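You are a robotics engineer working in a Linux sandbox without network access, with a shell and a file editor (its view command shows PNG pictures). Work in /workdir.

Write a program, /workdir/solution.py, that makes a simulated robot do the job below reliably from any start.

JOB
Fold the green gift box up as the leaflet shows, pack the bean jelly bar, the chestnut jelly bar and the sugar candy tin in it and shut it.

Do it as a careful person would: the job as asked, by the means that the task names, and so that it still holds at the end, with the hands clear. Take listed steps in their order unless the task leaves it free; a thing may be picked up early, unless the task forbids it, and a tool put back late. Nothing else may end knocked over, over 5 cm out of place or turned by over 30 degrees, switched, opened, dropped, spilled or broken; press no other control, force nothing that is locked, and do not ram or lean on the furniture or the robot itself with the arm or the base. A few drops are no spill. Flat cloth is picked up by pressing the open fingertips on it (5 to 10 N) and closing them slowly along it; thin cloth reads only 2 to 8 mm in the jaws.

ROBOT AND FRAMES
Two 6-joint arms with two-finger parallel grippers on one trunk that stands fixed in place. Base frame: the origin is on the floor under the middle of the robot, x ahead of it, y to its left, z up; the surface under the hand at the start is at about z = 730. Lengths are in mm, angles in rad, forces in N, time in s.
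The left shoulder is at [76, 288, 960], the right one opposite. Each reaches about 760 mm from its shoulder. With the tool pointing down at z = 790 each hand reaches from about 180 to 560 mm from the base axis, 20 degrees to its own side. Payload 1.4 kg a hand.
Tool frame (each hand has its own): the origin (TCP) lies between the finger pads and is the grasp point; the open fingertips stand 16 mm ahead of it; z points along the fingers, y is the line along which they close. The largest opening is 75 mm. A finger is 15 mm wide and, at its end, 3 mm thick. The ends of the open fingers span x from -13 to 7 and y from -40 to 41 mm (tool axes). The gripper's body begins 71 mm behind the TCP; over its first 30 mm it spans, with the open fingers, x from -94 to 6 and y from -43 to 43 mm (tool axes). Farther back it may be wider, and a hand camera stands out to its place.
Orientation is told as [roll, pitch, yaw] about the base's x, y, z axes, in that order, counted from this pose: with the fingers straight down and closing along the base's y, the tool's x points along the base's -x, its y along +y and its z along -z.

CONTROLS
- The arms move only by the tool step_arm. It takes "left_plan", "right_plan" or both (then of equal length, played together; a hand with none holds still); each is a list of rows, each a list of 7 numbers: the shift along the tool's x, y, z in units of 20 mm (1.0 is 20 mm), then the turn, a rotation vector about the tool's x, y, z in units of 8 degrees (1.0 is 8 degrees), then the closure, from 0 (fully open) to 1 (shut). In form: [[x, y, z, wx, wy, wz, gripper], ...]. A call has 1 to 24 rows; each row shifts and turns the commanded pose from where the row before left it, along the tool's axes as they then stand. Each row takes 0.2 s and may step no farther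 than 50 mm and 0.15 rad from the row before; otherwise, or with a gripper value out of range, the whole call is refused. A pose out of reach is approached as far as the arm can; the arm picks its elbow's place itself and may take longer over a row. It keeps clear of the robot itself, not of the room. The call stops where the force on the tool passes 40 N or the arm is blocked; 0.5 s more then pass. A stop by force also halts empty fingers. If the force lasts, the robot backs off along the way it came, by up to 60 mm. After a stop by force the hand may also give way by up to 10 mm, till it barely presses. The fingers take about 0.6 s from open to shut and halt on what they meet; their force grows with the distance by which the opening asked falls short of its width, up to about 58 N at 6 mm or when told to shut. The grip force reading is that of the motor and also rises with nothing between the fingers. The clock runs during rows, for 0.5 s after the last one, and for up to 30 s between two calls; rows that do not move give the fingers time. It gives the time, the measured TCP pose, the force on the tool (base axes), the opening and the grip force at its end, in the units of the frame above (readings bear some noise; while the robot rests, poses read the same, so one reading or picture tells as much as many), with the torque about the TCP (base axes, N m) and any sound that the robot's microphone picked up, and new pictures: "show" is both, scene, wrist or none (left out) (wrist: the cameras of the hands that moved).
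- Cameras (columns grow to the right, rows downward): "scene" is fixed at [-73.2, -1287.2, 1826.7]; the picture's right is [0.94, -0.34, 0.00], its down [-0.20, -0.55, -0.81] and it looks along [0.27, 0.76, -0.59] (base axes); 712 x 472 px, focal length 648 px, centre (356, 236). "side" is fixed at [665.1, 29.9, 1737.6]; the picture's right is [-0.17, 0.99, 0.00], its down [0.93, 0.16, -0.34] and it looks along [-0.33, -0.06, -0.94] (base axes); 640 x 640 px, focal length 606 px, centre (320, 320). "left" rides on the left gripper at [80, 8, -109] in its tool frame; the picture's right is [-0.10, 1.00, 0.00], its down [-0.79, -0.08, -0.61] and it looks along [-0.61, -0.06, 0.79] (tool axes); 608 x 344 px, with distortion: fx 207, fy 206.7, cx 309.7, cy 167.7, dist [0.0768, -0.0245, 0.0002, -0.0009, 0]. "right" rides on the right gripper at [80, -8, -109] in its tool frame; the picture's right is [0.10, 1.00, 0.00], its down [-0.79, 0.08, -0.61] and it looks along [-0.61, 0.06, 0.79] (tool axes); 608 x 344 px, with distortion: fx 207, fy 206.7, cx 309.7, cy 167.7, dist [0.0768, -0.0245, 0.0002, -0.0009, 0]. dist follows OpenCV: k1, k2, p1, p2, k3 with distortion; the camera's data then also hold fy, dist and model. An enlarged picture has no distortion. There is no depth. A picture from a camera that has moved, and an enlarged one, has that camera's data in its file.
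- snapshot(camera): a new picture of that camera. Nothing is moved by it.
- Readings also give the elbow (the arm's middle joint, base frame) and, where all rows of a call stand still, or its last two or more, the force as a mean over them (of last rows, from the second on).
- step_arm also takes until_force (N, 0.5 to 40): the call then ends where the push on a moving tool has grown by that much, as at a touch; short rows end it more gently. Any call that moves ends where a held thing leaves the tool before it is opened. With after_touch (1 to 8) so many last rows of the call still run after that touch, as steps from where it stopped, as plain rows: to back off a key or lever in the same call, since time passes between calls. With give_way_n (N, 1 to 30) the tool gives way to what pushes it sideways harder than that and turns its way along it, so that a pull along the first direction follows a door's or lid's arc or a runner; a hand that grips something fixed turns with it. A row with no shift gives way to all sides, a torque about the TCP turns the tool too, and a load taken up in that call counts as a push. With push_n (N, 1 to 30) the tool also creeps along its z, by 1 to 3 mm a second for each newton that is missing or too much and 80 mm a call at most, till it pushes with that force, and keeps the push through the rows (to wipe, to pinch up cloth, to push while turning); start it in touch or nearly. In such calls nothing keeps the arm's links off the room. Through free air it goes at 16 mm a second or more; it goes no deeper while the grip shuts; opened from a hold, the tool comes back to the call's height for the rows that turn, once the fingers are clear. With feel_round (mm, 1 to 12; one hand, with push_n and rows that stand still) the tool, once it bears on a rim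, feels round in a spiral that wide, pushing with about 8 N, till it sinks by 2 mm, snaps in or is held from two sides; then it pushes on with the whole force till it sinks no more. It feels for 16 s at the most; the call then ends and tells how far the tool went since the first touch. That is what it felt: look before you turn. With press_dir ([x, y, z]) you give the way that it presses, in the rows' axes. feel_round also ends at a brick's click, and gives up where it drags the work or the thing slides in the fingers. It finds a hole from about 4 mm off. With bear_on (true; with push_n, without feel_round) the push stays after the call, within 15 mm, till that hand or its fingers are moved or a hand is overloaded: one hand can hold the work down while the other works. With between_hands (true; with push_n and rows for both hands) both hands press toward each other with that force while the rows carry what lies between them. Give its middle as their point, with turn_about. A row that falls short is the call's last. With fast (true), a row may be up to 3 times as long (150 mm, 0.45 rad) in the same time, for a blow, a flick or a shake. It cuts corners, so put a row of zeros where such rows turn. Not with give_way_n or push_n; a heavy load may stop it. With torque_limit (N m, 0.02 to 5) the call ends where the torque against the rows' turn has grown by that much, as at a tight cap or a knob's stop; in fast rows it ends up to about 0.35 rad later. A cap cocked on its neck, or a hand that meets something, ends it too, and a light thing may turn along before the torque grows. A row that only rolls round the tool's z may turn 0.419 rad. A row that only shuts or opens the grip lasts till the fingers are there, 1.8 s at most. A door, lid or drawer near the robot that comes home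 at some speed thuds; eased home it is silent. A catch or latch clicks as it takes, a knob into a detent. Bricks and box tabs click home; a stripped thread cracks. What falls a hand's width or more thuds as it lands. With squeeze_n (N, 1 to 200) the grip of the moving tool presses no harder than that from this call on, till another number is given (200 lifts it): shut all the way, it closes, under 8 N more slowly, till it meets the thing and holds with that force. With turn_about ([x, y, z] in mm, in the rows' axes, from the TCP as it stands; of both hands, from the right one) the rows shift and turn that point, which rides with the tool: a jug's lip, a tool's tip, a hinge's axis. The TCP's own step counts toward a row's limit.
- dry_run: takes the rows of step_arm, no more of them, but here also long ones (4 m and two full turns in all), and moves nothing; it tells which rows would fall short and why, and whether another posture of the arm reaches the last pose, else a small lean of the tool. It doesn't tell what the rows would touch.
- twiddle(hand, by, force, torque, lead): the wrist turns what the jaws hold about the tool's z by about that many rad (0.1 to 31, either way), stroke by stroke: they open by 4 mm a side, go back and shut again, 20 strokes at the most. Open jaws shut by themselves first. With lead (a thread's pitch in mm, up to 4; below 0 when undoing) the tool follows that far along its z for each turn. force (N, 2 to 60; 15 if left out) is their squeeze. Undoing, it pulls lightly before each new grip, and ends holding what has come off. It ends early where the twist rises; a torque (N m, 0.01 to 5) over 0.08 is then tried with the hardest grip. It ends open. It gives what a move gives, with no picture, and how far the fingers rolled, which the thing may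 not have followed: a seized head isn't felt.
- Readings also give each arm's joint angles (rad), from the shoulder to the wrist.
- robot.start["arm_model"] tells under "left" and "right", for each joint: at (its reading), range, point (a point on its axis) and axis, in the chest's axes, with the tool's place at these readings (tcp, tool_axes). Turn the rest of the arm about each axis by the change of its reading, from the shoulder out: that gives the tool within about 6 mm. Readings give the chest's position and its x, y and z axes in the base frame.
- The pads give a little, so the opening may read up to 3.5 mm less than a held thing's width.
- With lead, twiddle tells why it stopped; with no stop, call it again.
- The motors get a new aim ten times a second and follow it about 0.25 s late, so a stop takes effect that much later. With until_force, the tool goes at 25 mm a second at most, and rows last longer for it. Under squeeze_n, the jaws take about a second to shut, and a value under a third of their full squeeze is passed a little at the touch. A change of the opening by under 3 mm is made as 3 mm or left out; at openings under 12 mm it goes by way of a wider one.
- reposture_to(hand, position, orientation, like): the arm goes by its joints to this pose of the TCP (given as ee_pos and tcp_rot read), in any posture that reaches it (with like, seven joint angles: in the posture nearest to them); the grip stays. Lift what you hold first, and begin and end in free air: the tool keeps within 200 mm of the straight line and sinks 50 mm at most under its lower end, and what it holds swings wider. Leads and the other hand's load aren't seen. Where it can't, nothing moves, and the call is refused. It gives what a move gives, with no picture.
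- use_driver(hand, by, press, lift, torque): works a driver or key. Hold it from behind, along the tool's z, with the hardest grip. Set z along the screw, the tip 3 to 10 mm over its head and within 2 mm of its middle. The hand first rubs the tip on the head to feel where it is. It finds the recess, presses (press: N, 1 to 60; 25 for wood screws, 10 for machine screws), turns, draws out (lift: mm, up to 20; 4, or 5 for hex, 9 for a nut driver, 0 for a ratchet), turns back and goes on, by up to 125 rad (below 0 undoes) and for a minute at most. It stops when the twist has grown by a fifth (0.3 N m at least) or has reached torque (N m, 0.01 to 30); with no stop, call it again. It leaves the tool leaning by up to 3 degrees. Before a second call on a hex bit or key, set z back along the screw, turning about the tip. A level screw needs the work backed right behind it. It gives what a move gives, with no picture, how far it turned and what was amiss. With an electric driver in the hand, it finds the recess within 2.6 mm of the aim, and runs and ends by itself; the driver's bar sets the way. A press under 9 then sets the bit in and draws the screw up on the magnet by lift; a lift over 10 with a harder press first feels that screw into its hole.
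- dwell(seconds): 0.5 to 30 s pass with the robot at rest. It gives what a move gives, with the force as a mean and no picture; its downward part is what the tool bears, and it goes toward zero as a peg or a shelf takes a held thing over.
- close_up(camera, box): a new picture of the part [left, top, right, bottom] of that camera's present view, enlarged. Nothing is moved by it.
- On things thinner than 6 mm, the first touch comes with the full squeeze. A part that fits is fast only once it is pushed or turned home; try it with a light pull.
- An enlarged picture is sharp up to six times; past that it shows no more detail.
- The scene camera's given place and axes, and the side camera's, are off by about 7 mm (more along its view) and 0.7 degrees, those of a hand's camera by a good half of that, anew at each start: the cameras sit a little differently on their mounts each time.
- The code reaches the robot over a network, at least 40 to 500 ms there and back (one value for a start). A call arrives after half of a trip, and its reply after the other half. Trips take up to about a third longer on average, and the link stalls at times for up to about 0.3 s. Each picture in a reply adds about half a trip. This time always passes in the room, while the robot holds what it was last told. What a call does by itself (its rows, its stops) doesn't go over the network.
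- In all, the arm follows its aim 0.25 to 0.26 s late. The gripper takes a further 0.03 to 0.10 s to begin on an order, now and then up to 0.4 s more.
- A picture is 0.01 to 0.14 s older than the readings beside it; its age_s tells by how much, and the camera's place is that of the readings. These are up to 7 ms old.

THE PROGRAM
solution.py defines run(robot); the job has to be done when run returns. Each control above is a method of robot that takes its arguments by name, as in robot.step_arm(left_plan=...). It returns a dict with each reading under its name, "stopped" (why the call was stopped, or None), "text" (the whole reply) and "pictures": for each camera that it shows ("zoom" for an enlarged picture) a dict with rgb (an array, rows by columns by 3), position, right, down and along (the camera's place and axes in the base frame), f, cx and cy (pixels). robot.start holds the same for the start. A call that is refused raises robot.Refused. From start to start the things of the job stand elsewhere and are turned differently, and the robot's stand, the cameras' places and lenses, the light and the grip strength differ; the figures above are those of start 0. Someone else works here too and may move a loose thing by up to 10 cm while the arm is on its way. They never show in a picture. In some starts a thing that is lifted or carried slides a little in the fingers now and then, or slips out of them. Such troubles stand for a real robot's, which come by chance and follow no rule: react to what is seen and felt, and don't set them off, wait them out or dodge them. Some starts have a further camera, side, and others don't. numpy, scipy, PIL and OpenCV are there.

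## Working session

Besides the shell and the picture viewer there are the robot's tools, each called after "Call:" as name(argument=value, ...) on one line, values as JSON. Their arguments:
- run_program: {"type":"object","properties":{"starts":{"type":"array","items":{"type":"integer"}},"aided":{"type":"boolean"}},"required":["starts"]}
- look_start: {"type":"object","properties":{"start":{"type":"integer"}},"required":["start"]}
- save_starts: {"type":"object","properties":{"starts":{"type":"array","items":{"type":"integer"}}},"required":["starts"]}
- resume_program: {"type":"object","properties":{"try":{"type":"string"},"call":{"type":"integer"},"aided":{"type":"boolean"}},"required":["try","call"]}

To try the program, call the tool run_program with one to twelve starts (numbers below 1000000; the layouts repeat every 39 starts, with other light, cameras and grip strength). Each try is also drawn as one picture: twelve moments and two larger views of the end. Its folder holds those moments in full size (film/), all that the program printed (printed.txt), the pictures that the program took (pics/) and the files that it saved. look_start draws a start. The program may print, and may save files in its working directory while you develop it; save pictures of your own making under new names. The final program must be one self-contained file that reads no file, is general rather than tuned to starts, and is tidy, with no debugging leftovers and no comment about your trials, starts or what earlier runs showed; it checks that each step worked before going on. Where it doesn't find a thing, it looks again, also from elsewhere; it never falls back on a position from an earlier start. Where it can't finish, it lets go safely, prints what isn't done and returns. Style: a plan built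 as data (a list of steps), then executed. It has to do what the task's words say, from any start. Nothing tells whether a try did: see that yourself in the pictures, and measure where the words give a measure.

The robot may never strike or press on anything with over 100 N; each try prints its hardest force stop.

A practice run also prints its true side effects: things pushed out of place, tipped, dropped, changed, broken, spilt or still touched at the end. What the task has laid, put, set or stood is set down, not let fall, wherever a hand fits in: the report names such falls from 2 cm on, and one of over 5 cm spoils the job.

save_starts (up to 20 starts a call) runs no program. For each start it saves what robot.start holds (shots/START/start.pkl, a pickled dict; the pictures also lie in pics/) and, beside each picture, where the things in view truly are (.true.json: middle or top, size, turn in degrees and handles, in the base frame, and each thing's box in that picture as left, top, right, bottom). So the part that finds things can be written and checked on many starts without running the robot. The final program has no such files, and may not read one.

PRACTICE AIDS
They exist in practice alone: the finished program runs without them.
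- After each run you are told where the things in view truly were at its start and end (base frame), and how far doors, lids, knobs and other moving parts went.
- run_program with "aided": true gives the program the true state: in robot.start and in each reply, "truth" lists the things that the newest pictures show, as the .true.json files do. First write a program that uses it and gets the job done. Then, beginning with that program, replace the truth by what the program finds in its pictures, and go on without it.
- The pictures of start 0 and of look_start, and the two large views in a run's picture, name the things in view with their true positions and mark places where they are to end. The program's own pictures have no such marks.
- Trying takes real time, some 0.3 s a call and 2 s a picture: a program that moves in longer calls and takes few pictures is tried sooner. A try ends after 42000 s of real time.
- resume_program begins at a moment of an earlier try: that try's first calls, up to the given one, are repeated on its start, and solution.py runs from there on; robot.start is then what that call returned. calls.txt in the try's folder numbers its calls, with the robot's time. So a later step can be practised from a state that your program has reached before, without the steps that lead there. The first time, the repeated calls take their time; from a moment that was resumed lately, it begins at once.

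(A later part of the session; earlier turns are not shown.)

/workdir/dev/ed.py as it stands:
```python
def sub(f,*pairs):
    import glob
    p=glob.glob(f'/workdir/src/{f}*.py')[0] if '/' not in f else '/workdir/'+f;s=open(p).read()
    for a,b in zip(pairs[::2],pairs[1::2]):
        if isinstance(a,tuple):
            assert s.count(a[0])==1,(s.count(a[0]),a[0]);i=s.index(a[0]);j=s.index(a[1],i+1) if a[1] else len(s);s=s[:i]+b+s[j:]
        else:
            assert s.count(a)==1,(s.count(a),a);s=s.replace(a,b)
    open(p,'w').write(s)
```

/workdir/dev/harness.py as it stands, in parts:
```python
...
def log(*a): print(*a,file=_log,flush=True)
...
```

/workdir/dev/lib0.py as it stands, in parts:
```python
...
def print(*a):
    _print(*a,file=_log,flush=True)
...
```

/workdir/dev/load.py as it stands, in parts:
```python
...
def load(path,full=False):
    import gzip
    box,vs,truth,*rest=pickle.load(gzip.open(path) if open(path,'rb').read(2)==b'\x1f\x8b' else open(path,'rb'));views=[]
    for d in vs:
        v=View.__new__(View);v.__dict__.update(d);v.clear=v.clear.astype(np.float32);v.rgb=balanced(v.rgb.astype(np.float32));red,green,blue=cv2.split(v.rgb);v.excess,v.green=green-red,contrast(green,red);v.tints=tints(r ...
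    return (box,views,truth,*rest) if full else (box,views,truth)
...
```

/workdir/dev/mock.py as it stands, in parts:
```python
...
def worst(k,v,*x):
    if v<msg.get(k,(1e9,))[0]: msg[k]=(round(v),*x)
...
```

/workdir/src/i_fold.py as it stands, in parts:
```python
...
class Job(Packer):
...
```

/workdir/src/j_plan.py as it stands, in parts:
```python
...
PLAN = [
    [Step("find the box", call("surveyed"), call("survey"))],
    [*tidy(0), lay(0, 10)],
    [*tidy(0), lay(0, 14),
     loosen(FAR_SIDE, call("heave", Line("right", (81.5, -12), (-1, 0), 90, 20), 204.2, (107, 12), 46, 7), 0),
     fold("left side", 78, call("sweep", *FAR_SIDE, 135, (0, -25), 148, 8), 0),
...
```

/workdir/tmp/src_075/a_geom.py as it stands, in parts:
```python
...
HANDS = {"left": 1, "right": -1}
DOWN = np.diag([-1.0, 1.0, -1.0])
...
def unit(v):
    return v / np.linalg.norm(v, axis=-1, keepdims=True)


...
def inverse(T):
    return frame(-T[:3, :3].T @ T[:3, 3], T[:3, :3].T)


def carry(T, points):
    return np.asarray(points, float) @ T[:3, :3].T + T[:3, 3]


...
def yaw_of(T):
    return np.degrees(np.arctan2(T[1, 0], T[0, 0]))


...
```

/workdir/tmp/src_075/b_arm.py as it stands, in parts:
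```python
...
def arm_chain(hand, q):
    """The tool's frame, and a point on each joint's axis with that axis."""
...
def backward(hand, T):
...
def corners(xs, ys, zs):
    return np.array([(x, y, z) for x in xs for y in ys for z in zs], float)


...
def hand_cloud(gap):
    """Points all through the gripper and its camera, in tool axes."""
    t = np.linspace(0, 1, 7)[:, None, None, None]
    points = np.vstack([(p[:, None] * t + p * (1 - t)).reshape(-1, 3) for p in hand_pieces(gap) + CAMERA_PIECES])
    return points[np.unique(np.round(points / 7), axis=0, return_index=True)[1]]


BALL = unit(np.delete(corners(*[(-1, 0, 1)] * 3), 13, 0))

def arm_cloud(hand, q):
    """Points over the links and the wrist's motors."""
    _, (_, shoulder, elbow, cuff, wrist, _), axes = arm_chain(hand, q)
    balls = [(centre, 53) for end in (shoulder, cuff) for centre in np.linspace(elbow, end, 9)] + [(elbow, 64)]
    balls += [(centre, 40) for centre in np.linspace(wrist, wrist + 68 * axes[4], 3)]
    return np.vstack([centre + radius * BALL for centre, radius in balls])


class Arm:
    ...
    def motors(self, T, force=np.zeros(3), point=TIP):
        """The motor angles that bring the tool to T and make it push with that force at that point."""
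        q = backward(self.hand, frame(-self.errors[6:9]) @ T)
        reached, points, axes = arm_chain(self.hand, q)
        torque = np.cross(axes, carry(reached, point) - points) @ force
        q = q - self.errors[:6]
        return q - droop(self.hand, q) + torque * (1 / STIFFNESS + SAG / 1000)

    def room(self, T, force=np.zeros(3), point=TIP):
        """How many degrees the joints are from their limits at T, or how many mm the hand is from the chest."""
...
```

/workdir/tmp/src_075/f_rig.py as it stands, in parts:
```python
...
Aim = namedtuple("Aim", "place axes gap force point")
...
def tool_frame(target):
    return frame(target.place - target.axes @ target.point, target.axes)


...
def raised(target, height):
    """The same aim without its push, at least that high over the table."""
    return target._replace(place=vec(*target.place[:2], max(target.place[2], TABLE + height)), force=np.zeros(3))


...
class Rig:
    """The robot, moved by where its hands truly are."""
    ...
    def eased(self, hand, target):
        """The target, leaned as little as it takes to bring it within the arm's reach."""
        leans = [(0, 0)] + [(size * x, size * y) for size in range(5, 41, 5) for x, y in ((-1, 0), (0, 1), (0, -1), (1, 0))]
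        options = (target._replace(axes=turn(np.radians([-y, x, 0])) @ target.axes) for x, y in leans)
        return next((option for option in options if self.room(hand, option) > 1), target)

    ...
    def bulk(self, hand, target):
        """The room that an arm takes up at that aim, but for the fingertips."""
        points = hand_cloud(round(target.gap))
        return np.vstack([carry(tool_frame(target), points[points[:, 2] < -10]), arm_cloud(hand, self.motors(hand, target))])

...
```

```bash
cd /workdir && cat src/g_bench.py src/j_plan.py
```

```text
# ---------------------------------------------------------------- the workplace

OTHER = {"left": "right", "right": "left"}
PARKED = ((340, 270, 190), 0, (5, 20))
OVERVIEW = [((300, 190, 170), 0, (28, 0)), PARKED]
LOOKOUTS = [((400, 70, 175), -20, (0, 0)), ((400, 400, 175), 20, (0, 0)), ((480, 220, 175), -75, (-12, 0)),
            ((300, 400, 175), 0, (25, 0)), *OVERVIEW, ((330, -30, 175), -30, (15, 0)), ((520, 330, 175), 0, (-25, 0))]
SURVEY = [((0, 100, 130), 0, (15, 10)), ((-20, 70, 100), -75, (0, -5)),
          ((20, -10, 90), -15, (-20, 30)), ((-10, 50, 100), 55, (5, 25))]


def patch(us, vs):
    return corners(np.linspace(*us, 40), np.linspace(*vs, 40), [0])


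# A place where the box is worked on. Its x is given against that of the table's front edge, so that the flaps on the
# near side lie either well on the table or well over its edge. The fingers need the area of the table, the hands
# need the room; to find it in front of the leaflet, the place may go back, go right and turn by the leeway.
Station = namedtuple("Station", "fronts xs y yaw area room leeway")
STATIONS = [
    Station((256, 275, 276, 290, 325, 380), (386, 405, 376, 386, 392, 430), 76, -76, patch((-190, 115), (-158, 158)),
            vec((80, 120, 0), (-20, 246, 100), (-51, 247, 105), (-111, 212, 88), (-142, 184, 85)), (35, 130, 0)),
    Station((262, 275, 276, 292, 350, 380), (418, 431, 403, 418, 418, 445), 92, -103,
            np.vstack([patch((-100, 215), (-142, 142)), patch((215, 322), (-10, 72))]),
            vec((12, 148, 98), (-60, 85, 0)), (35, 100, 0)),
    Station((262, 275, 276, 292, 350, 380), (418, 431, 403, 418, 418, 445), 92, -103, patch((-100, 250), (-115, 115)),
            vec((-60, 85, 0), (-184, 136, 106), (-250, 136, 117)), (40, 60, 24)),
]


def sided(hand, base, place, yaw, lean):
    """An aim with open jaws, written for the left hand and mirrored for the right one."""
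    s = HANDS[hand]
    return aim(base, vec(*place) * (1, s, 1), s * yaw, (lean[0], s * lean[1]), JAWS)


class Workplace:
    """What is known of the table and the things on it, and the moves that find it out."""

    def __init__(self, robot):
        self.rig = Rig(robot)
        self.box, self.folds, self.sweets = None, dict(FLAT), {}
        self.front = self.right = self.leaflet = None
        self.stations, self.in_sight = [], False

    @property
    def bench(self):
        """The working frame: under the middle of the floor panel, x toward the left side, y toward the front wall."""
        return level(self.box) @ frame(R=rz(90))

    def at(self, *place_and_posture):
        return aim(self.bench, *place_and_posture)

    def move(self, speed, options=None, **paths):
        self.rig.move(paths, speed, **(options or {}))

    def headroom(self):
        return max(75, blank_cloud(frame(), self.folds)[:, 2].max() + 30)

    def travel(self, **targets):
        """Go up, across above the card and down to the targets, swinging as wide as keeps the hands apart."""
        def route(width):
            paths = {}
            for hand, target in targets.items():
                start, end = (raised(via, self.headroom()) for via in (self.rig.aims[hand], target))
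                wide = [via._replace(place=blend(start, end, t).place + (0, width * HANDS[hand], 0))
                        for via, t in ((start, 0.1), (end, 0.9))] if width else [blend(start, end, 0.5)]
                paths[hand] = [self.rig.eased(hand, via) for via in (start, *wide, end, target)]
            return self.rig.clearance(paths), paths

        routes = []
        for width in (0, 30, 60, 100, 150):
            routes.append(route(width))
            if routes[-1][0] > 14:
                break
        self.move(160, **best(routes)[1])
        for hand in targets:
            self.rig.anchor(hand)

    def park(self, *hands):
        targets = {hand: sided(hand, WORLD, *PARKED) for hand in hands}
        away = {hand: target for hand, target in targets.items() if not np.allclose(target.place, self.rig.aims[hand].place)}
        if away:
            self.travel(**away)

    def let_go(self):
        """Open the jaws a little and take both hands straight up and away."""
        for _ in range(3):
            self.rig.aims = {hand: self.rig.reached(hand) for hand in HANDS}
            loose = {hand: target._replace(gap=min(JAWS, target.gap + 10)) for hand, target in self.rig.aims.items()}
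            try:
                self.move(50, {"squeeze_n": 200}, **{hand: [target, self.rig.eased(hand, raised(target, 70))]
                                                     for hand, target in loose.items()})
                return self.park(*HANDS)
            except Halted:
                continue

    def survey(self):
        """Find the flat blank, use it as a target to learn where the hands truly are, and map the table."""
        rig, views = self.rig, []
        for lookout in OVERVIEW:
            self.travel(**{hand: sided(hand, WORLD, *lookout) for hand in HANDS})
            views += [rig.view(hand, 10) for hand in HANDS]
        sightings = list(filter(None, (sight_blank(view, search_blank(view)) for view in views)))
        seen = [level(view.camera @ inverse(relative)) for view, relative, _ in sightings[:1]]
        middle = frame(np.clip(carry(seen[0] if seen else WORLD, (30, 0, 0)), (370, -70, TABLE), (430, 70, TABLE)))
        for hand in HANDS:
            for lookout in SURVEY:
                self.move(160, **{hand: [rig.eased(hand, sided(hand, middle, *lookout))]})
                view = rig.view(hand, 10)
                views.append(view)
                sightings += filter(None, [sight_blank(view, seen) or sight_blank(view, search_blank(view))])
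            self.park(hand)
        if min(sum(view.hand == hand for view, _, _ in sightings) for hand in HANDS) < 4:
            return
        view, relative, _ = sightings[0]
        box, _ = calibrate(rig.arms, sightings, level(view.camera @ inverse(relative)), [])
        groups = [[view for view in views if view.hand == hand] for hand in HANDS]
        for _ in range(2):
            marks = [(group[0], finger_marks(rig.arms[group[0].hand], group)) for group in groups]
            box, misfit = calibrate(rig.arms, sightings, box, marks)
        rig.aims = {hand: rig.reached(hand) for hand in HANDS}
        if misfit.max() < 12:
            for view in views:
                view.camera = rig.arms[view.hand].tool(view.joints) @ rig.arms[view.hand].mount()
            self.box, self.in_sight = box, True
            self.notice(views)
            self.front, self.right = find_table(views)
            self.leaflet = find_leaflet([view for group in groups for view in group[:3]], box)
            self.stations = [self.settled(station) for station in STATIONS]

    def surveyed(self):
        return self.box is not None

    def settled(self, station):
        """The box's pose at a station, drawn back from the leaflet as far as it takes."""
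        def merit(back, right, twist):
            pose = on_table(np.interp(self.front, station.fronts, station.xs) - back, station.y - right, station.yaw + twist)
            return min(leaflet_gap(self.leaflet, carry(pose, station.room)), 16) - (back + right + twist) / 15, pose

        return best(merit(*shift) for shift in product(*(np.linspace(0, limit, 9) for limit in station.leeway)))[1]

    def ground(self, place):
        """How high over the table a thing lies at that place: on the card or beside it."""
        return CARD * (np.linalg.norm(blank_cloud(level(self.box), self.folds) - place, axis=1).min() < 5)

    def notice(self, views, nearby=None):
        """Note the sweets that these views show in new places; the one that is nearby is seen well enough for any change."""
        for name, sweet in SWEETS.items():
            pose = find_sweet(views, sweet, self.ground)
            if pose is not None and (name == nearby or not self.knows(name) or np.linalg.norm((pose - self.sweets[name])[:2, 3]) > 15):
                self.sweets[name] = pose

    def note_box(self, box):
        """Note that the box has gone there, with the sweets that lie on it."""
        motion, self.box = level(box) @ inverse(level(self.box)), box
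        self.sweets.update({name: motion @ pose for name, pose in self.sweets.items() if pose[2, 3] > TABLE + CARD / 2})

    def look(self, hands, guesses=()):
        """Measure the box anew from these hands; guesses are the ways in which its folds may have changed."""
        views = [self.rig.view(hand) for hand in hands]
        fit = track_blank(views, self.box, self.folds, guesses, SEATED if self.seated() else ())
        self.in_sight = trusted(fit)
        if self.in_sight:
            self.note_box(fit.box)
            self.folds = fit.folds
            if self.seated():
                self.folds.update(SEATED)
        self.notice(views)

    def seated(self):
        """Whether the inner wall's tabs were heard to click home and still hold the front wall up."""
        return self.rig.clicks > 0 and self.folds["front wall"] > 78

    def tour(self):
        """Take the hands in turn to each place that overlooks a part of the table."""
        for lookout, hand in product(LOOKOUTS, HANDS):
            target = self.rig.eased(hand, sided(hand, WORLD, *lookout))
            if leaflet_gap(self.leaflet, self.rig.bulk(hand, target)) > 25:
                self.park(OTHER[hand])
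                self.travel(**{hand: target})
                yield hand

    def watch(self, y=0.0, guesses=()):
        """Lift both hands over that part of the box and measure it; look round for it if it is not there."""
        base = frame(np.clip(carry(self.bench, (0, y, 0)), (360, -70, TABLE), (420, 60, TABLE)))
        height = max(155, self.headroom() + 10)
        left = sided("left", base, (-25, 95, height), 0, (10, 14))
        if guesses and {"right side", "right lid wing"} & set(guesses[0]):  # from overhead, a near flap's angle does not show
            left = sided("left", WORLD, (312, base[1, 3] + 70, 85), 0, (-8, 14))
        self.travel(left=left, right=sided("right", base, (10, 80, height), 0, (10, 14)))
        self.look(HANDS, guesses)
        lookouts = self.tour()
        while not self.in_sight and (hand := next(lookouts, None)):
            self.look([hand], guesses)

    def seek(self, name):
        """Look round the table till that sweet shows."""
        for hand in self.tour():
            self.notice([self.rig.view(hand)])
            if name in self.sweets:
                break

    def knows(self, name):
        return name in self.sweets


# ---------------------------------------------------------------- the plan
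# In the bench frame the box's left side is the far one, its right side the near one, and the lid lies to the right.

# After its action the box is measured from above that y, with guesses at how the folds have changed.
# A step that is not vital is passed over once its tries are spent.
Step = namedtuple("Step", "title done action y guesses tries vital", defaults=[None, (), 4, True])

FAR_SIDE = (Line("left", (81.5, 25), (1, 0), -90, 15), "left side", 41.2)
NEAR_SIDE = (Line("right", (-81.5, -25), (-1, 0), 90, 20), "right side", 41.2)
FAR_WING = (Line("right", (77, -170), (1, 0), 90, 15), "left lid wing", 33)
NEAR_WING = (Line("left", (-77, -156), (-1, 0), -90, 20), "right lid wing", 33)
FLAP = (Line("right", (28, -208.7), (0, -1), 0, 0), "lid flap", 32.6)
BACK_WALL = (Line("right", (15, -59.2), (0, -1), 0, 0), "back wall", 149.5)
FRONT_WALL = Line("left", (0, 59.1), (0, 1), 0, 0)
HANDLE = Line("left", (-82, 20), (-1, 0), -90, 15)


def anywhere(name, low, high):
    return [{name: angle} for angle in range(low, high + 1, 4)]


ROLLED = [{"front wall": wall, "wall top": bend / 2, "inner wall": bend / 2}
          for wall, bend in [(90, 180), (90, 160), *product(range(10, 91, 10), range(0, 141, 20))]]
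RAISED = [{"back wall": wall, "lid": lid} for wall, lid in product(range(0, 57, 4), range(0, 37, 6))]
CLOSED = [{"back wall": wall, "lid": lid} for wall, lid in product(range(88, 29, -6), range(94, -1, -7))]
FIND_SWEETS = [Step(f"find the {name}", call("knows", name), call("seek", name)) for name in SWEETS]


def tidy(station):
    return FIND_SWEETS + [Step(f"set the {name} aside", call("lies_ready", name, station), call("set_aside", name, station),
                               tries=5, vital=False) for name in SWEETS]


def lay(station, tolerance):
    return Step("lay the box within reach", call("stationed", station, tolerance), call("place", station, HANDLE),
                -45, tries=7, vital=False)


def loosen(flap, action, y):
    return Step(f"loosen the {flap[1]}", call("liftable", *flap), action, y, anywhere(flap[1], 0, 24), vital=False)


def fold(name, least, action, y):
    guesses = anywhere(name, -20 * ("ear" in name), 116)
    if "side" in name:
        guesses = [{**guess, name.replace("side", "front ear"): ear, name.replace("side", "back ear"): ear}
                   for guess in guesses for ear in (0, -10, -20, 88)]
    return Step(f"fold the {name}", call("bent", name, least), action, y, guesses, 6)


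def ears(end, least, hand, spot, angle):
    return [fold(f"{side} {end} ear", least, call("tuck", hand, f"{side} {end} ear", spot, angle, 6), 0) for side in HANDS]


def touch_up(*steps):
    return [step._replace(tries=2, vital=False) for step in steps]


# A back ear that stands open lies over the back wall and keeps it down.
CLOSE_EARS = touch_up(*ears("back", 83, "left", (0, -170), 160))

# Each stage is a list of steps; the first of them that is not done is the next to be taken.
PLAN = [
    [Step("find the box", call("surveyed"), call("survey"))],
    [*tidy(0), lay(0, 10)],
    [*tidy(0), lay(0, 14),
     loosen(FAR_SIDE, call("heave", Line("right", (81.5, -12), (-1, 0), 90, 20), 204.2, (107, 12), 46, 7), 0),
     fold("left side", 78, call("sweep", *FAR_SIDE, 135, (0, -25), 148, 8), 0),
     loosen(NEAR_SIDE, call("rock", Line("left", (83, 25), (1, 0), -90, 25), "right side", (-103, -25), 54, 0.9), 0),
     fold("right side", 78, call("sweep", *NEAR_SIDE, 135, (0, 25), 148, 8), 0)],
    [*tidy(0), lay(0, 14), *ears("front", 72, "left", (0, -80), 148), *ears("back", 72, "right", (0, 85), 157)],
    [*tidy(0), lay(0, 14),
     Step("loosen the front wall", call("bent", "front wall", 5),
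          call("rock", Line("right", (-82, -19), (-1, 0), 90, 30), "front wall", (-10, 76), 46), 0, anywhere("front wall", 0, 32)),
     *touch_up(fold("left side", 82, call("sweep", *FAR_SIDE, 55, (0, -35), 100), 0),
               fold("right side", 82, call("sweep", *NEAR_SIDE, 55, (0, 35), 100), 0)),
     Step("roll the front wall in", call("rolled"), call("roll", FRONT_WALL, (0, -45)), 0, ROLLED),
     Step("seat the tabs", call("seated"), call("seat", FRONT_WALL), 0, ROLLED)],
    [*tidy(1), lay(1, 6)],
    [*tidy(1), lay(1, 14),
     loosen(FAR_WING, call("heave", Line("left", (77, -156), (-1, 0), -90, 25), 187, (97, -182), 48, 6), -90),
     loosen(NEAR_WING, call("rock", Line("left", (53, -55.8), (0, 1), 0, 0), "right lid wing", (-94, -172), 56, 1), -90),
     fold("left lid wing", 88, call("sweep", *FAR_WING, 110, (-30, -125), 156, 8), -90),
     fold("right lid wing", 88, call("sweep", *NEAR_WING, 110, (15, -194), 152, 8), -90)],
    [*tidy(1), lay(1, 14), *CLOSE_EARS,
     Step("loosen the back wall", call("lid_lifted"),
          call("rock", Line("left", (-82, 18), (-1, 0), -90, 30), "back wall", (-5, -75), 48), -90, RAISED),
     fold("lid flap", 52, call("sweep", *FLAP, 115, (-22, -152), 119, 3, 55, 40), -90)],
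    [*tidy(2), lay(2, 14),
     fold("back wall", 25, call("sweep", *BACK_WALL, 200, (-10, 10), 86, 3, 45, 35), 0)._replace(guesses=RAISED)],
    [*FIND_SWEETS, lay(2, 22),
     *(Step(f"pack the {name}", call("packed", name), call("pack", name), 0, tries=7) for name in SWEETS)],
    [Step("shut the box", call("lowered", 164), call("shut", Line("right", (0, -59.2), (0, -1), 0, 0)), 0, CLOSED),
     Step("press the lid home", call("is_shut"), call("level_lid", "left"), 0, CLOSED)],
]


def take(job, step):
    """Act, then measure the result; a move that is cut short ends with the hands taken away."""
    for action in [step.action] + [call("watch", step.y, step.guesses)] * (step.y is not None):
        try:
            action(job)
        except Halted:
            job.let_go()


def complete(job, stage):
    """Work through a stage; returns the step that could not be done, if there is one."""
    tries = Counter()
    while True:
        step = next((step for step in stage if (step.vital or tries[step.title] < step.tries) and not step.done(job)), None)
        if step is None or tries[step.title] == step.tries:
            return step
        tries[step.title] += 1
        take(job, step)


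def run(robot):
    job = Job(robot)
    failed = next(filter(None, (complete(job, stage) for stage in PLAN)), None)
    job.let_go()
    print(f"Not done: could not {failed.title}, nor do what follows." if failed else "The box is folded, packed and shut.")
```

```bash
cd /workdir && ./s.py 076_start15 60 170; ls runs/076_start15 | grep -E 'ck_|look_1[0-5]' | tr '\n' ' '; sed -n 126,131p runs/076_start15/calls.txt | cut -c1-300; cat dev/mock.py; cat dev/e1.py
```

```text
076_start15 
lay @65 |73 505/13 [374 57] -35
lay @73 |81 537/12 [382 71] -63
lay @81 |89 563/4 [389 74] -71
loosen left side @89 |99 588/10 [389 75] -72 LS11
fold left side @99 |124 551/18 [390 77] -71 LS86 LFE-8(-5) LBE-7
loosen right side @124 !! 129 the right forearm leant on something, up to 40 N !! 129 hardest press of base, trunk or arm so far: 39 N !! 129 stopped in row 18 (right hand): the arm was blocked (forearm on the other arm) HALT 129 stopped in row 18 (right hand): the arm was blocked (forearm on the other arm) !! 130 right hand row 3 (row 3: the arm would meet the other arm; short by 6 mm and 0 rad) !! 130 stopped in row 4 (left hand): the arm was blocked (hand on the other arm) HALT 130 stopped in row 4 (left hand): the arm was blocked (hand on the other arm) |137 487/39 [378 96] -60 RS1(11)
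lay @137 |145 510/25 [380 79] -70
loosen right side @145 !! 150 the right forearm leant on something, up to 30 N !! 150 stopped in row 19 (right hand): the arm was blocked (forearm on the other arm) HALT 150 stopped in row 19 (right hand): the arm was blocked (forearm on the other arm) |157 494/23 [369 96] -60 RS11
lay @157 |165 524/17 [378 80] -69
fold right side @165 |190 643/77 [380 80] -69 RS86 RFE-11 RBE-10
ck_000.pkl ck_026.pkl ck_036.pkl ck_046.pkl ck_057.pkl ck_065.pkl ck_073.pkl ck_081.pkl ck_089.pkl ck_099.pkl ck_124.pkl ck_137.pkl ck_145.pkl ck_157.pkl ck_165.pkl ck_190.pkl ck_200.pkl ck_210.pkl ck_220.pkl ck_230.pkl ck_240.pkl ck_253.pkl ck_262.pkl ck_286.pkl ck_296.pkl ck_305.pkl ck_318.pkl ck_333.pkl ck_348.pkl ck_359.pkl ck_370.pkl ck_383.pkl ck_397.pkl ck_410.pkl ck_427.pkl ck_437.pkl ck_454.pkl ck_470.pkl ck_498.pkl ck_508.pkl look_124.jpg look_137.jpg look_145.jpg look_157.jpg 126 289.2 s snapshot
127 291.9 s dry_run
128 296.2 s step_arm
129 298.8 s step_arm
130 302.3 s step_arm
131 303.4 s dwell
# offline kinematic check of the whole plan: mock.py START [first stage] [last] [front=..]
import os,sys,pickle,glob,time
exec(''.join(open(f).read() for f in sorted(glob.glob('/workdir/src/[a-y]_*.py'))))
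def skeleton(hand,q):
    p=arm_chain(hand,q)[1];return np.vstack([np.linspace(p[2],p[3],12),np.linspace(p[3],p[4],4)])
np.set_printoptions(precision=0,suppress=True,linewidth=200)
S=int(sys.argv[1]);opt=dict(a.split('=') for a in sys.argv[2:])
box,front,right,leaflet,sweets=pickle.load(open('/workdir/tmp/scenes.pkl','rb'))[S];front=float(opt.get('front',front))
msg={};ENV=[[],[]]
def worst(k,v,*x):
    if v<msg.get(k,(1e9,))[0]: msg[k]=(round(v),*x)
class Mock:
    class Refused(Exception): pass
    start=pickle.load(open(f'/workdir/shots/{S}/start.pkl','rb'));t=0;g=dict(left=75,right=75);name=None
    def rep(s):
        r=dict(t=s.t,text='t:'+' click'*('roll' in step.title),stopped=None)
        for h in HANDS:
            a=job.rig.aims[h];T=forward(h,job.rig.arms[h].motors(tool_frame(a)))
            r.update({h+'_ee_pos':T[:3,3],h+'_tcp_rot':Rotation.from_matrix(T[:3,:3]@DOWN).as_euler('xyz'),h+'_grip_width':max(a.gap,SWEETS[s.name].width if s.name else 9*('roll' in step.title)),h+'_contact_force':-a.force,h+'_joint angles':[0]*7})
        return r
    def step_arm(s,**kw):
        n=len(kw.get('left_plan') or kw['right_plan']);assert n<=24;s.t+=.2*n+.7;rig=job.rig
        sw=[carry(p,SWEETS[k].shape) for k,p in job.sweets.items() if k!=s.name];tree=cKDTree(np.vstack(sw))
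        for t in np.linspace(.1,1,8):
            C={};SK={}
            for h in HANDS:
                a=TR[h][min(len(TR[h])-1,int(t*len(TR[h])))] if h+'_plan' in kw else rig.aims[h]
                T=tool_frame(a);P=carry(T,hand_cloud(round(a.gap)));q=rig.arms[h].motors(T,a.force,a.point)
                if rig.room(h,a)<-1: worst(h[0]+'q',rig.room(h,a),np.degrees(q),a.place)
                z=P[hand_cloud(round(a.gap))[:,2]<-30][:,2].min()-730
                if z<10: worst(h[0]+'table',z)
                C[h]=rig.bulk(h,a);SK[h]=skeleton(h,q)
                if (d:=leaflet_gap(leaflet,np.vstack([P,C[h]])))<15: worst(h[0]+'leaf',d)
                if (d:=tree.query(P)[0].min())<(3 if s.name else 10): worst(h[0]+'sweet',d)
                if s.name:
                    B=blank_cloud(job.box,job.folds);B=B[B[:,2]>738]
                    if len(B) and (d:=cKDTree(B).query(P)[0].min())<5: worst(h[0]+'card',d,a.place)
                elif k>1 and 'lay' not in step.title: ENV[k>5].append(carry(inverse(job.box),np.vstack([P,C[h]])))
            if (d:=cKDTree(SK['left']).query(SK['right'])[0].min())<150: worst('skel',d)
            if (d:=cKDTree(C['left']).query(C['right'],distance_upper_bound=15)[0].min())<10: worst('hands',d)
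        return s.rep()
    def dry_run(s,**kw): assert len(kw['left_plan'])==len(kw['right_plan'])<=24;return dict(text='')
    def dwell(s,seconds): s.t+=seconds;return s.rep()
    def reposture_to(s,**kw): return s.rep()
TR={};_rows=Rig.rows
def rows(self,hand,targets): TR[hand]=targets;return _rows(self,hand,targets)
Rig.rows=rows
_eased=Rig.eased
def eased(self,h,a):
    b=_eased(self,h,a);d=np.degrees(np.linalg.norm(rotvec(a.axes.T@b.axes)))
    if d>6 and a.place[2]<790 and not m.name: worst(h[0]+'eased',-d,np.degrees(self.arms[h].motors(tool_frame(a))),carry(tool_frame(a),HAND_RIM)[:,0].min().round())
    return b
Rig.eased=eased
_post=Rig.postures
def post(self,h,place,force,obs):
    r=_post(self,h,place,force,obs);d=cKDTree(obs).query(self.bulk(h,r[0]))[0].min()
    if d<8 or 'loosen' in step.title and 'p' in opt: msg['pin']=(h[0],round(d),round(self.room(h,r[0])),np.degrees(Rotation.from_matrix(r[0].axes@DOWN).as_euler('XYZ')),len(r))
    return r
Rig.postures=post
def _look(self,hands,guesses=()):
    t=step.title;n=t.split('the ')[-1]
    if t.startswith('loosen'): self.folds[n]=6 if n=='back wall' else 13
    if t.startswith('fold'): self.folds[n]={'lid flap':65,'back wall':38}.get(n,95 if 'wing' in n else 85 if 'back ear' in n and k<5 else 87);self.folds['lid']=6*(n=='back wall')
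    if t.startswith('shut'): self.folds.update(CLOSED[0])
    if t.startswith('roll'): self.folds.update(ROLLED[0])
Job.look=_look
_fe=Packer.fetch;_re=Packer.release;_ap=Packer.approach;KEEP={}
def approach(self,hand,name,*a): KEEP.update(self.sweets);return _ap(self,hand,name,*a)
def fetch(self,hand,name,g):
    m.name=name;p=_fe(self,hand,name,g);E=lambda a:np.degrees(Rotation.from_matrix(a.axes@DOWN).as_euler('XYZ'))
    msg['mv']=(hand[0],self.sweets[name][:2,3],round(wrap(yaw_of(self.sweets[name]),180)),E(g.take),round(g.take.gap),'>',g.put.place-(0,0,734.5),E(g.put),round(g.put.gap),'h',round(max(v.place[2] for v in p)-734.5));return p
def release(self,*a): _re(self,*a);m.name=None
def notice(self,*a):
    for n,p in KEEP.items(): self.sweets.setdefault(n,p)
Packer.approach,Packer.fetch,Packer.release,Packer.notice=approach,fetch,release,notice;Rig.view=lambda *a:0
m=Mock();job=Job(m);step=PLAN[0][0];k=0
job.box,job.front,job.right,job.leaflet,job.sweets,job.in_sight=box,front,right,leaflet,sweets,True
job.stations=[job.settled(s) for s in STATIONS];job.park(*HANDS)
print('==',S,'front',front,'stations',[p[:2,3] for p in job.stations])
_take=take
def take(job,st):
    global step
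    step=st;msg.clear();t=time.process_time();_take(job,st)
    if 'mv' not in opt: msg.pop('mv',0)
    if msg or 'v' in opt: print(f'{st.title[:22]:22} t{m.t:.0f} cpu{time.process_time()-t:.0f}',str(msg).replace('array','').replace("'",'').replace('.','').replace(', ',' ').replace('  ',' ').replace(',)',')').replace('([','[').replace('])',']'))
for k,stage in enumerate(PLAN):
    if k>int(opt.get('last',99)): break
    f=complete(job,stage)
    if f: print('FAILED',f.title);break
print('t',round(m.t));pickle.dump([np.vstack(e) for e in ENV if e],open(f'/workdir/tmp/env{S}.pkl','wb'))
ZOOMS=('shut','press')
def run(robot):
    job=begin(robot);stages(job)
    job.rig.wait(20);zoom(job)
```

```bash
cd /workdir && cat > dev/fromck.py <<'EOF'
# helper: rebuild a job from a checkpoint, with a dummy robot
import glob,pickle,sys
exec(''.join(open(f).read() for f in sorted(glob.glob('/workdir/src/[a-y]_*.py'))))
np.set_printoptions(precision=0,suppress=True,linewidth=200)
class Dummy:
    class Refused(Exception): pass
    def dry_run(s,**kw): return dict(text='')
def fromck(f):
    n,rig,d=pickle.load(open(f,'rb'))
    sp=Dummy();sp.start=dict(rig['reply'],pictures={h:dict(position=[0,0,0],right=[1,0,0],down=[0,1,0],along=[0,0,1]) for h in HANDS})
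    job=Job(sp);job.__dict__.update(d)
    for h,a in rig.pop('arms').items(): job.rig.arms[h].__dict__.update(a)
    rig['aims']={h:Aim(*a) for h,a in rig['aims'].items()};job.rig.__dict__.update(rig)
    return job
def step_named(t): return next(s for st in PLAN for s in st if s.title==t)
E=lambda a:np.degrees(Rotation.from_matrix(a.axes@DOWN).as_euler('XYZ'))
class Stop(Exception): pass
def capture(job,title):
    got={}
    _w=Job.work;_p=Rig.postures
    def work(self,hand,strokes,*a,**k): got.update(hand=hand,strokes=[s._replace(path=[self.rig.eased(hand,t) for t in s.path]) for s in strokes],raw=strokes);return _w(self,hand,strokes,*a,**k)
    def post(self,*a): got['pins']=_p(self,*a);got['obs']=a[3];raise Stop
    Job.work,Rig.postures=work,post
    try: step_named(title).action(job)
    except Stop: pass
    finally: Job.work,Rig.postures=_w,_p
    return got
EOF
cat > dev/t1.py <<'EOF'
exec(open('/workdir/dev/fromck.py').read())
import re,os
for d in sys.argv[1:]:
    L=open(f'/workdir/runs/{d}/log.txt').read()
    for n in re.findall(r'> loosen the right side @(\d+)',L)[:1]:
        job=fromck(f'/workdir/runs/{d}/ck_{int(n):03d}.pkl');g=capture(job,'loosen the right side');rig=job.rig
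        pin=g['pins'][0];B=rig.bulk('right',pin);tr=cKDTree(B);nh=len(B)-len(arm_cloud('right',rig.motors('right',pin)))
        out=[]
        for t in g['strokes'][1].path:
            A=rig.bulk('left',t);dd,ii=tr.query(A);k=dd.argmin();out.append(f"{dd[k]:.0f}{'H' if ii[k]<nh else 'A'}")
        print(d,job.box[:2,3],round(yaw_of(job.box)),'pin',E(pin),round(rig.room('right',pin)),len(g['pins']),out,carry(inverse(tool_frame(t)),A[k]),E(t),E(g['raw'][1].path[-1]),np.degrees(rig.motors('right',pin)))
EOF
python3 dev/t1.py $(cd runs; ls -d 075_* 076_*)
```

```text
075_start16 [375. -36.] -73 pin [ 20. -10. -58.] 7 14 ['107A', '84A', '67A', '52A', '47A', '46H'] [-94. -44. -75.] [-17. -46. -91.] [-19. -51. -93.] [ 28.  29. 147.  -4.   5. -92.]
075_start6 [393.  79.] -72 pin [ 20. -10. -58.] 5 23 ['127H', '104A', '80A', '59A', '41A', '26A'] [-94. -44. -62.] [-18. -51. -92.] [-18. -51. -92.] [  48.   37.  133.   -0.   -1. -108.]
075_start7 [382.  80.] -72 pin [ 20. -10. -58.] 10 19 ['116A', '96A', '79A', '63A', '48A', '46H'] [-94. -44. -75.] [-16. -46. -90.] [-18. -51. -92.] [  45.   39.  131.    6.    4. -103.]
075_start8 [388. -37.] -74 pin [ 10. -10. -59.] 19 10 ['93A', '67A', '44A', '34A', '22A', '22H'] [-94. -44. -62.] [-20. -51. -94.] [-20. -51. -94.] [ 31.  29. 141.   7.   1. -94.]
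076_start12 [393.  74.] -73 pin [ 20. -10. -58.] 8 23 ['119A', '95A', '74A', '57A', '40A', '37A'] [-94. -44. -62.] [-19. -51. -93.] [-19. -51. -93.] [  45.   38.  132.    2.    2. -105.]
076_start13 [388.  77.] -72 pin [ 20. -10. -58.] 8 21 ['117A', '96A', '80A', '65A', '50A', '37H'] [ -77.  -44. -101.] [-18. -51. -92.] [-18. -51. -92.] [  44.   39.  130.    6.    2. -105.]
076_start14 [388.  78.] -73 pin [ 20. -10. -58.] 9 21 ['124A', '102A', '83A', '63A', '47A', '37H'] [ -77.  -44. -101.] [-19. -51. -94.] [-19. -51. -94.] [  47.   38.  132.    6.    1. -104.]
076_start15 [390.  77.] -71 pin [ 10. -10. -59.] 8 19 ['98A', '75A', '55A', '35A', '23A', '22H'] [-94. -44. -62.] [-17. -51. -91.] [-17. -51. -91.] [  47.   40.  122.   21.   -3. -105.]
076_start17 [380.  79.] -70 pin [ 20. -10. -58.] 11 13 ['106A', '86A', '72A', '56A', '45A', '46H'] [-60. -44. -75.] [-14. -47. -87.] [-16. -52. -89.] [  44.   40.  129.    6.    2. -102.]
076_start19 [390.  79.] -73 pin [ 20. -10. -58.] 5 21 ['121A', '98A', '77A', '59A', '43A', '37H'] [ -77.  -44. -101.] [-19. -51. -93.] [-19. -51. -93.] [  46.   38.  132.    3.    1. -108.]
```

```bash
cd /workdir && cat > dev/t1.py <<'EOF'
exec(open('/workdir/dev/fromck.py').read())
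import re,os
def seg(P,a,b):
    t=np.clip((P-a)@(b-a)/((b-a)@(b-a)),0,1);d=np.linalg.norm(P-a-t[:,None]*(b-a),axis=1);k=d.argmin();return round(d[k]),round(t[k],2)
for d in sys.argv[1:]:
    L=open(f'/workdir/runs/{d}/log.txt').read()
    for n in re.findall(r'> loosen the right side @(\d+)',L)[:2]:
        job=fromck(f'/workdir/runs/{d}/ck_{int(n):03d}.pkl');g=capture(job,'loosen the right side');rig=job.rig
        pin=g['pins'][0];_,p,ax=arm_chain('right',rig.motors('right',raised(pin,0)))
        out=[]
        for t in g['strokes'][1].path[3:]:
            A=carry(tool_frame(t),hand_cloud(0));out.append((seg(A,p[2],p[3]),seg(A,p[3],p[4])[0],seg(A,p[4],p[4]+68*ax[4])))
        print(d,'pin',E(pin),str(out).replace('np.float64',''))
print(len(hand_cloud(0)))
EOF
python3 dev/t1.py 075_start6 075_start8 076_start12 076_start15
```

```text
075_start6 pin [ 20. -10. -58.] [((158, (1.0)), 130, (67, (1.0))), ((132, (1.0)), 105, (46, (1.0))), ((114, (1.0)), 84, (40, (1.0)))]
075_start8 pin [ 10. -10. -59.] [((121, (1.0)), 102, (48, (1.0))), ((98, (1.0)), 79, (44, (1.0))), ((86, (1.0)), 64, (54, (0.64)))]
076_start12 pin [ 20. -10. -58.] [((153, (1.0)), 124, (65, (1.0))), ((130, (1.0)), 102, (51, (1.0))), ((115, (1.0)), 86, (52, (1.0)))]
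076_start15 pin [ 10. -10. -59.] [((118, (1.0)), 103, (38, (1.0))), ((96, (1.0)), 80, (28, (1.0))), ((85, (1.0)), 63, (42, (0.82)))]
076_start15 pin [ 10. -10. -59.] [((119, (1.0)), 104, (38, (1.0))), ((96, (1.0)), 80, (28, (1.0))), ((82, (1.0)), 64, (40, (0.89)))]
755
```

```bash
cd /workdir && python3 - <<'EOF'
s=open('dev/mock.py').read()
s=s.replace("np.set_printoptions(precision=0","""def balls(hand,q):
    _,(_,sh,el,cu,wr,_),ax=arm_chain(hand,q)
    b=[(*c,48) for e in (sh,cu) for c in np.linspace(el,e,20)]+[(*el,60)]+[(*c,31) for c in np.linspace(wr,wr+68*ax[4],6)]
    return np.array(b)
def exact(A,B):
    (Pa,Ba),(Pb,Bb)=A,B
    return min((cKDTree(Pa).query(Pb)[0].min(),'HH'),((cKDTree(Pa).query(Bb[:,:3])[0]-Bb[:,3]).min(),'HA'),((cKDTree(Pb).query(Ba[:,:3])[0]-Ba[:,3]).min(),'AH'),((np.linalg.norm(Ba[:,None,:3]-Bb[:,:3],axis=2)-Ba[:,None,3]-Bb[:,3]).min(),'AA'))
np.set_printoptions(precision=0""",1)
s=s.replace("C={};SK={}","C={};SK={};EX={}")
s=s.replace("C[h]=rig.bulk(h,a);","C[h]=rig.bulk(h,a);EX[h]=(P[hand_cloud(round(a.gap))[:,2]<-10],balls(h,backward(h,T)));")
s=s.replace("            if (d:=cKDTree(C['left']).query(C['right'],distance_upper_bound=15)[0].min())<10: worst('hands',d)\n","            d,kind=exact(EX['left'],EX['right'])\n            if d<int(opt.get('d',16)): worst('exact',d,kind)\n")
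s=s.replace("if d<8 or 'loosen' in step.title and 'p' in opt:","if d<8 or 'p' in opt:")
open('dev/mock.py','w').write(s)
EOF
(python3 dev/mock.py 0 p=1 > tmp/m0_old.txt &  python3 dev/mock.py 16 p=1 > tmp/m16_old.txt; wait; python3 dev/mock.py 3 p=1 > tmp/m3_old.txt &  python3 dev/mock.py 18 p=1 > tmp/m18_old.txt; wait); cat tmp/m0_old.txt; grep -h exact tmp/m16_old.txt tmp/m3_old.txt tmp/m18_old.txt | cut -c1-170
```

```text
== 0 front 266.0 stations [array([396.,  76.]), array([422.,  92.]), array([422.,  92.])]
loosen the left side   t165 cpu1 {pin: (l 22 7 [-20 10  2] 42)}
fold the left side     t207 cpu2 {pin: (r 20 44 [ 31 -19 -25] 24)}
loosen the right side  t237 cpu1 {pin: (r 22 42 [40 0 90] 23) exact: (12 HA)}
fold the right side    t281 cpu2 {pin: (l 18 51 [-30 -10 -3] 38)}
fold the left front ea t311 cpu1 {pin: (r 25 50 [20 0 0] 47)}
fold the right front e t342 cpu1 {pin: (r 27 39 [10 0 0] 74)}
fold the left back ear t375 cpu1 {reased: (-30 [ 34 86 14 84 -3 -20] npfloat64(4340)) pin: (l 24 29 [-10 -20 58] 46)}
fold the right back ea t404 cpu1 {pin: (l 25 57 [-10  0 30] 75)}
loosen the front wall  t433 cpu1 {pin: (l 16 30 [-42 -18 23] 115)}
roll the front wall in t505 cpu2 {pin: (r 12 2 [ 40  0 -60] 114) exact: (7 HH)}
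loosen the left lid wi t555 cpu1 {pin: (r 23 46 [30 0 0] 34)}
loosen the right lid w t585 cpu1 {pin: (r 23 7 [ 31 -19 65] 15)}
fold the left lid wing t626 cpu2 {pin: (l 16 44 [-21 -20 26] 83)}
fold the right lid win t669 cpu2 {pin: (r 18 47 [30 10 -3] 29)}
loosen the back wall   t698 cpu1 {pin: (r 18 57 [40 -9 33] 65) exact: (10 AA)}
fold the lid flap      t731 cpu2 {pin: (l 23 41 [-21 -20 26] 15)}
fold the back wall     t764 cpu2 {pin: (l 20 53 [-10 -20 -2] 21)}
t 952
loosen the right side  t192 cpu1 {pin: (r 20 17 [ 10 -10 -59] 12) exact: (12 HA)}
loosen the front wall  t384 cpu1 {pin: (l 19 45 [-40 -9 -33] 52) exact: (11 AA)}
loosen the back wall   t650 cpu1 {pin: (r 18 57 [40 -9 33] 64) exact: (10 AA)}
fold the back wall     t737 cpu1 {pin: (l 15 50 [-10 -20 -2] 74) exact: (2 AH)}
roll the front wall in t456 cpu2 {pin: (r 12 2 [ 40  0 -60] 113) exact: (7 HH)}
loosen the back wall   t622 cpu1 {pin: (r 18 57 [40 -9 33] 64) exact: (10 AA)}
roll the front wall in t411 cpu2 {pin: (r 10 3 [ 40 -9 -57] 104) exact: (3 HH)}
loosen the back wall   t576 cpu1 {pin: (r 18 57 [40 -9 33] 64) exact: (10 AA)}
```

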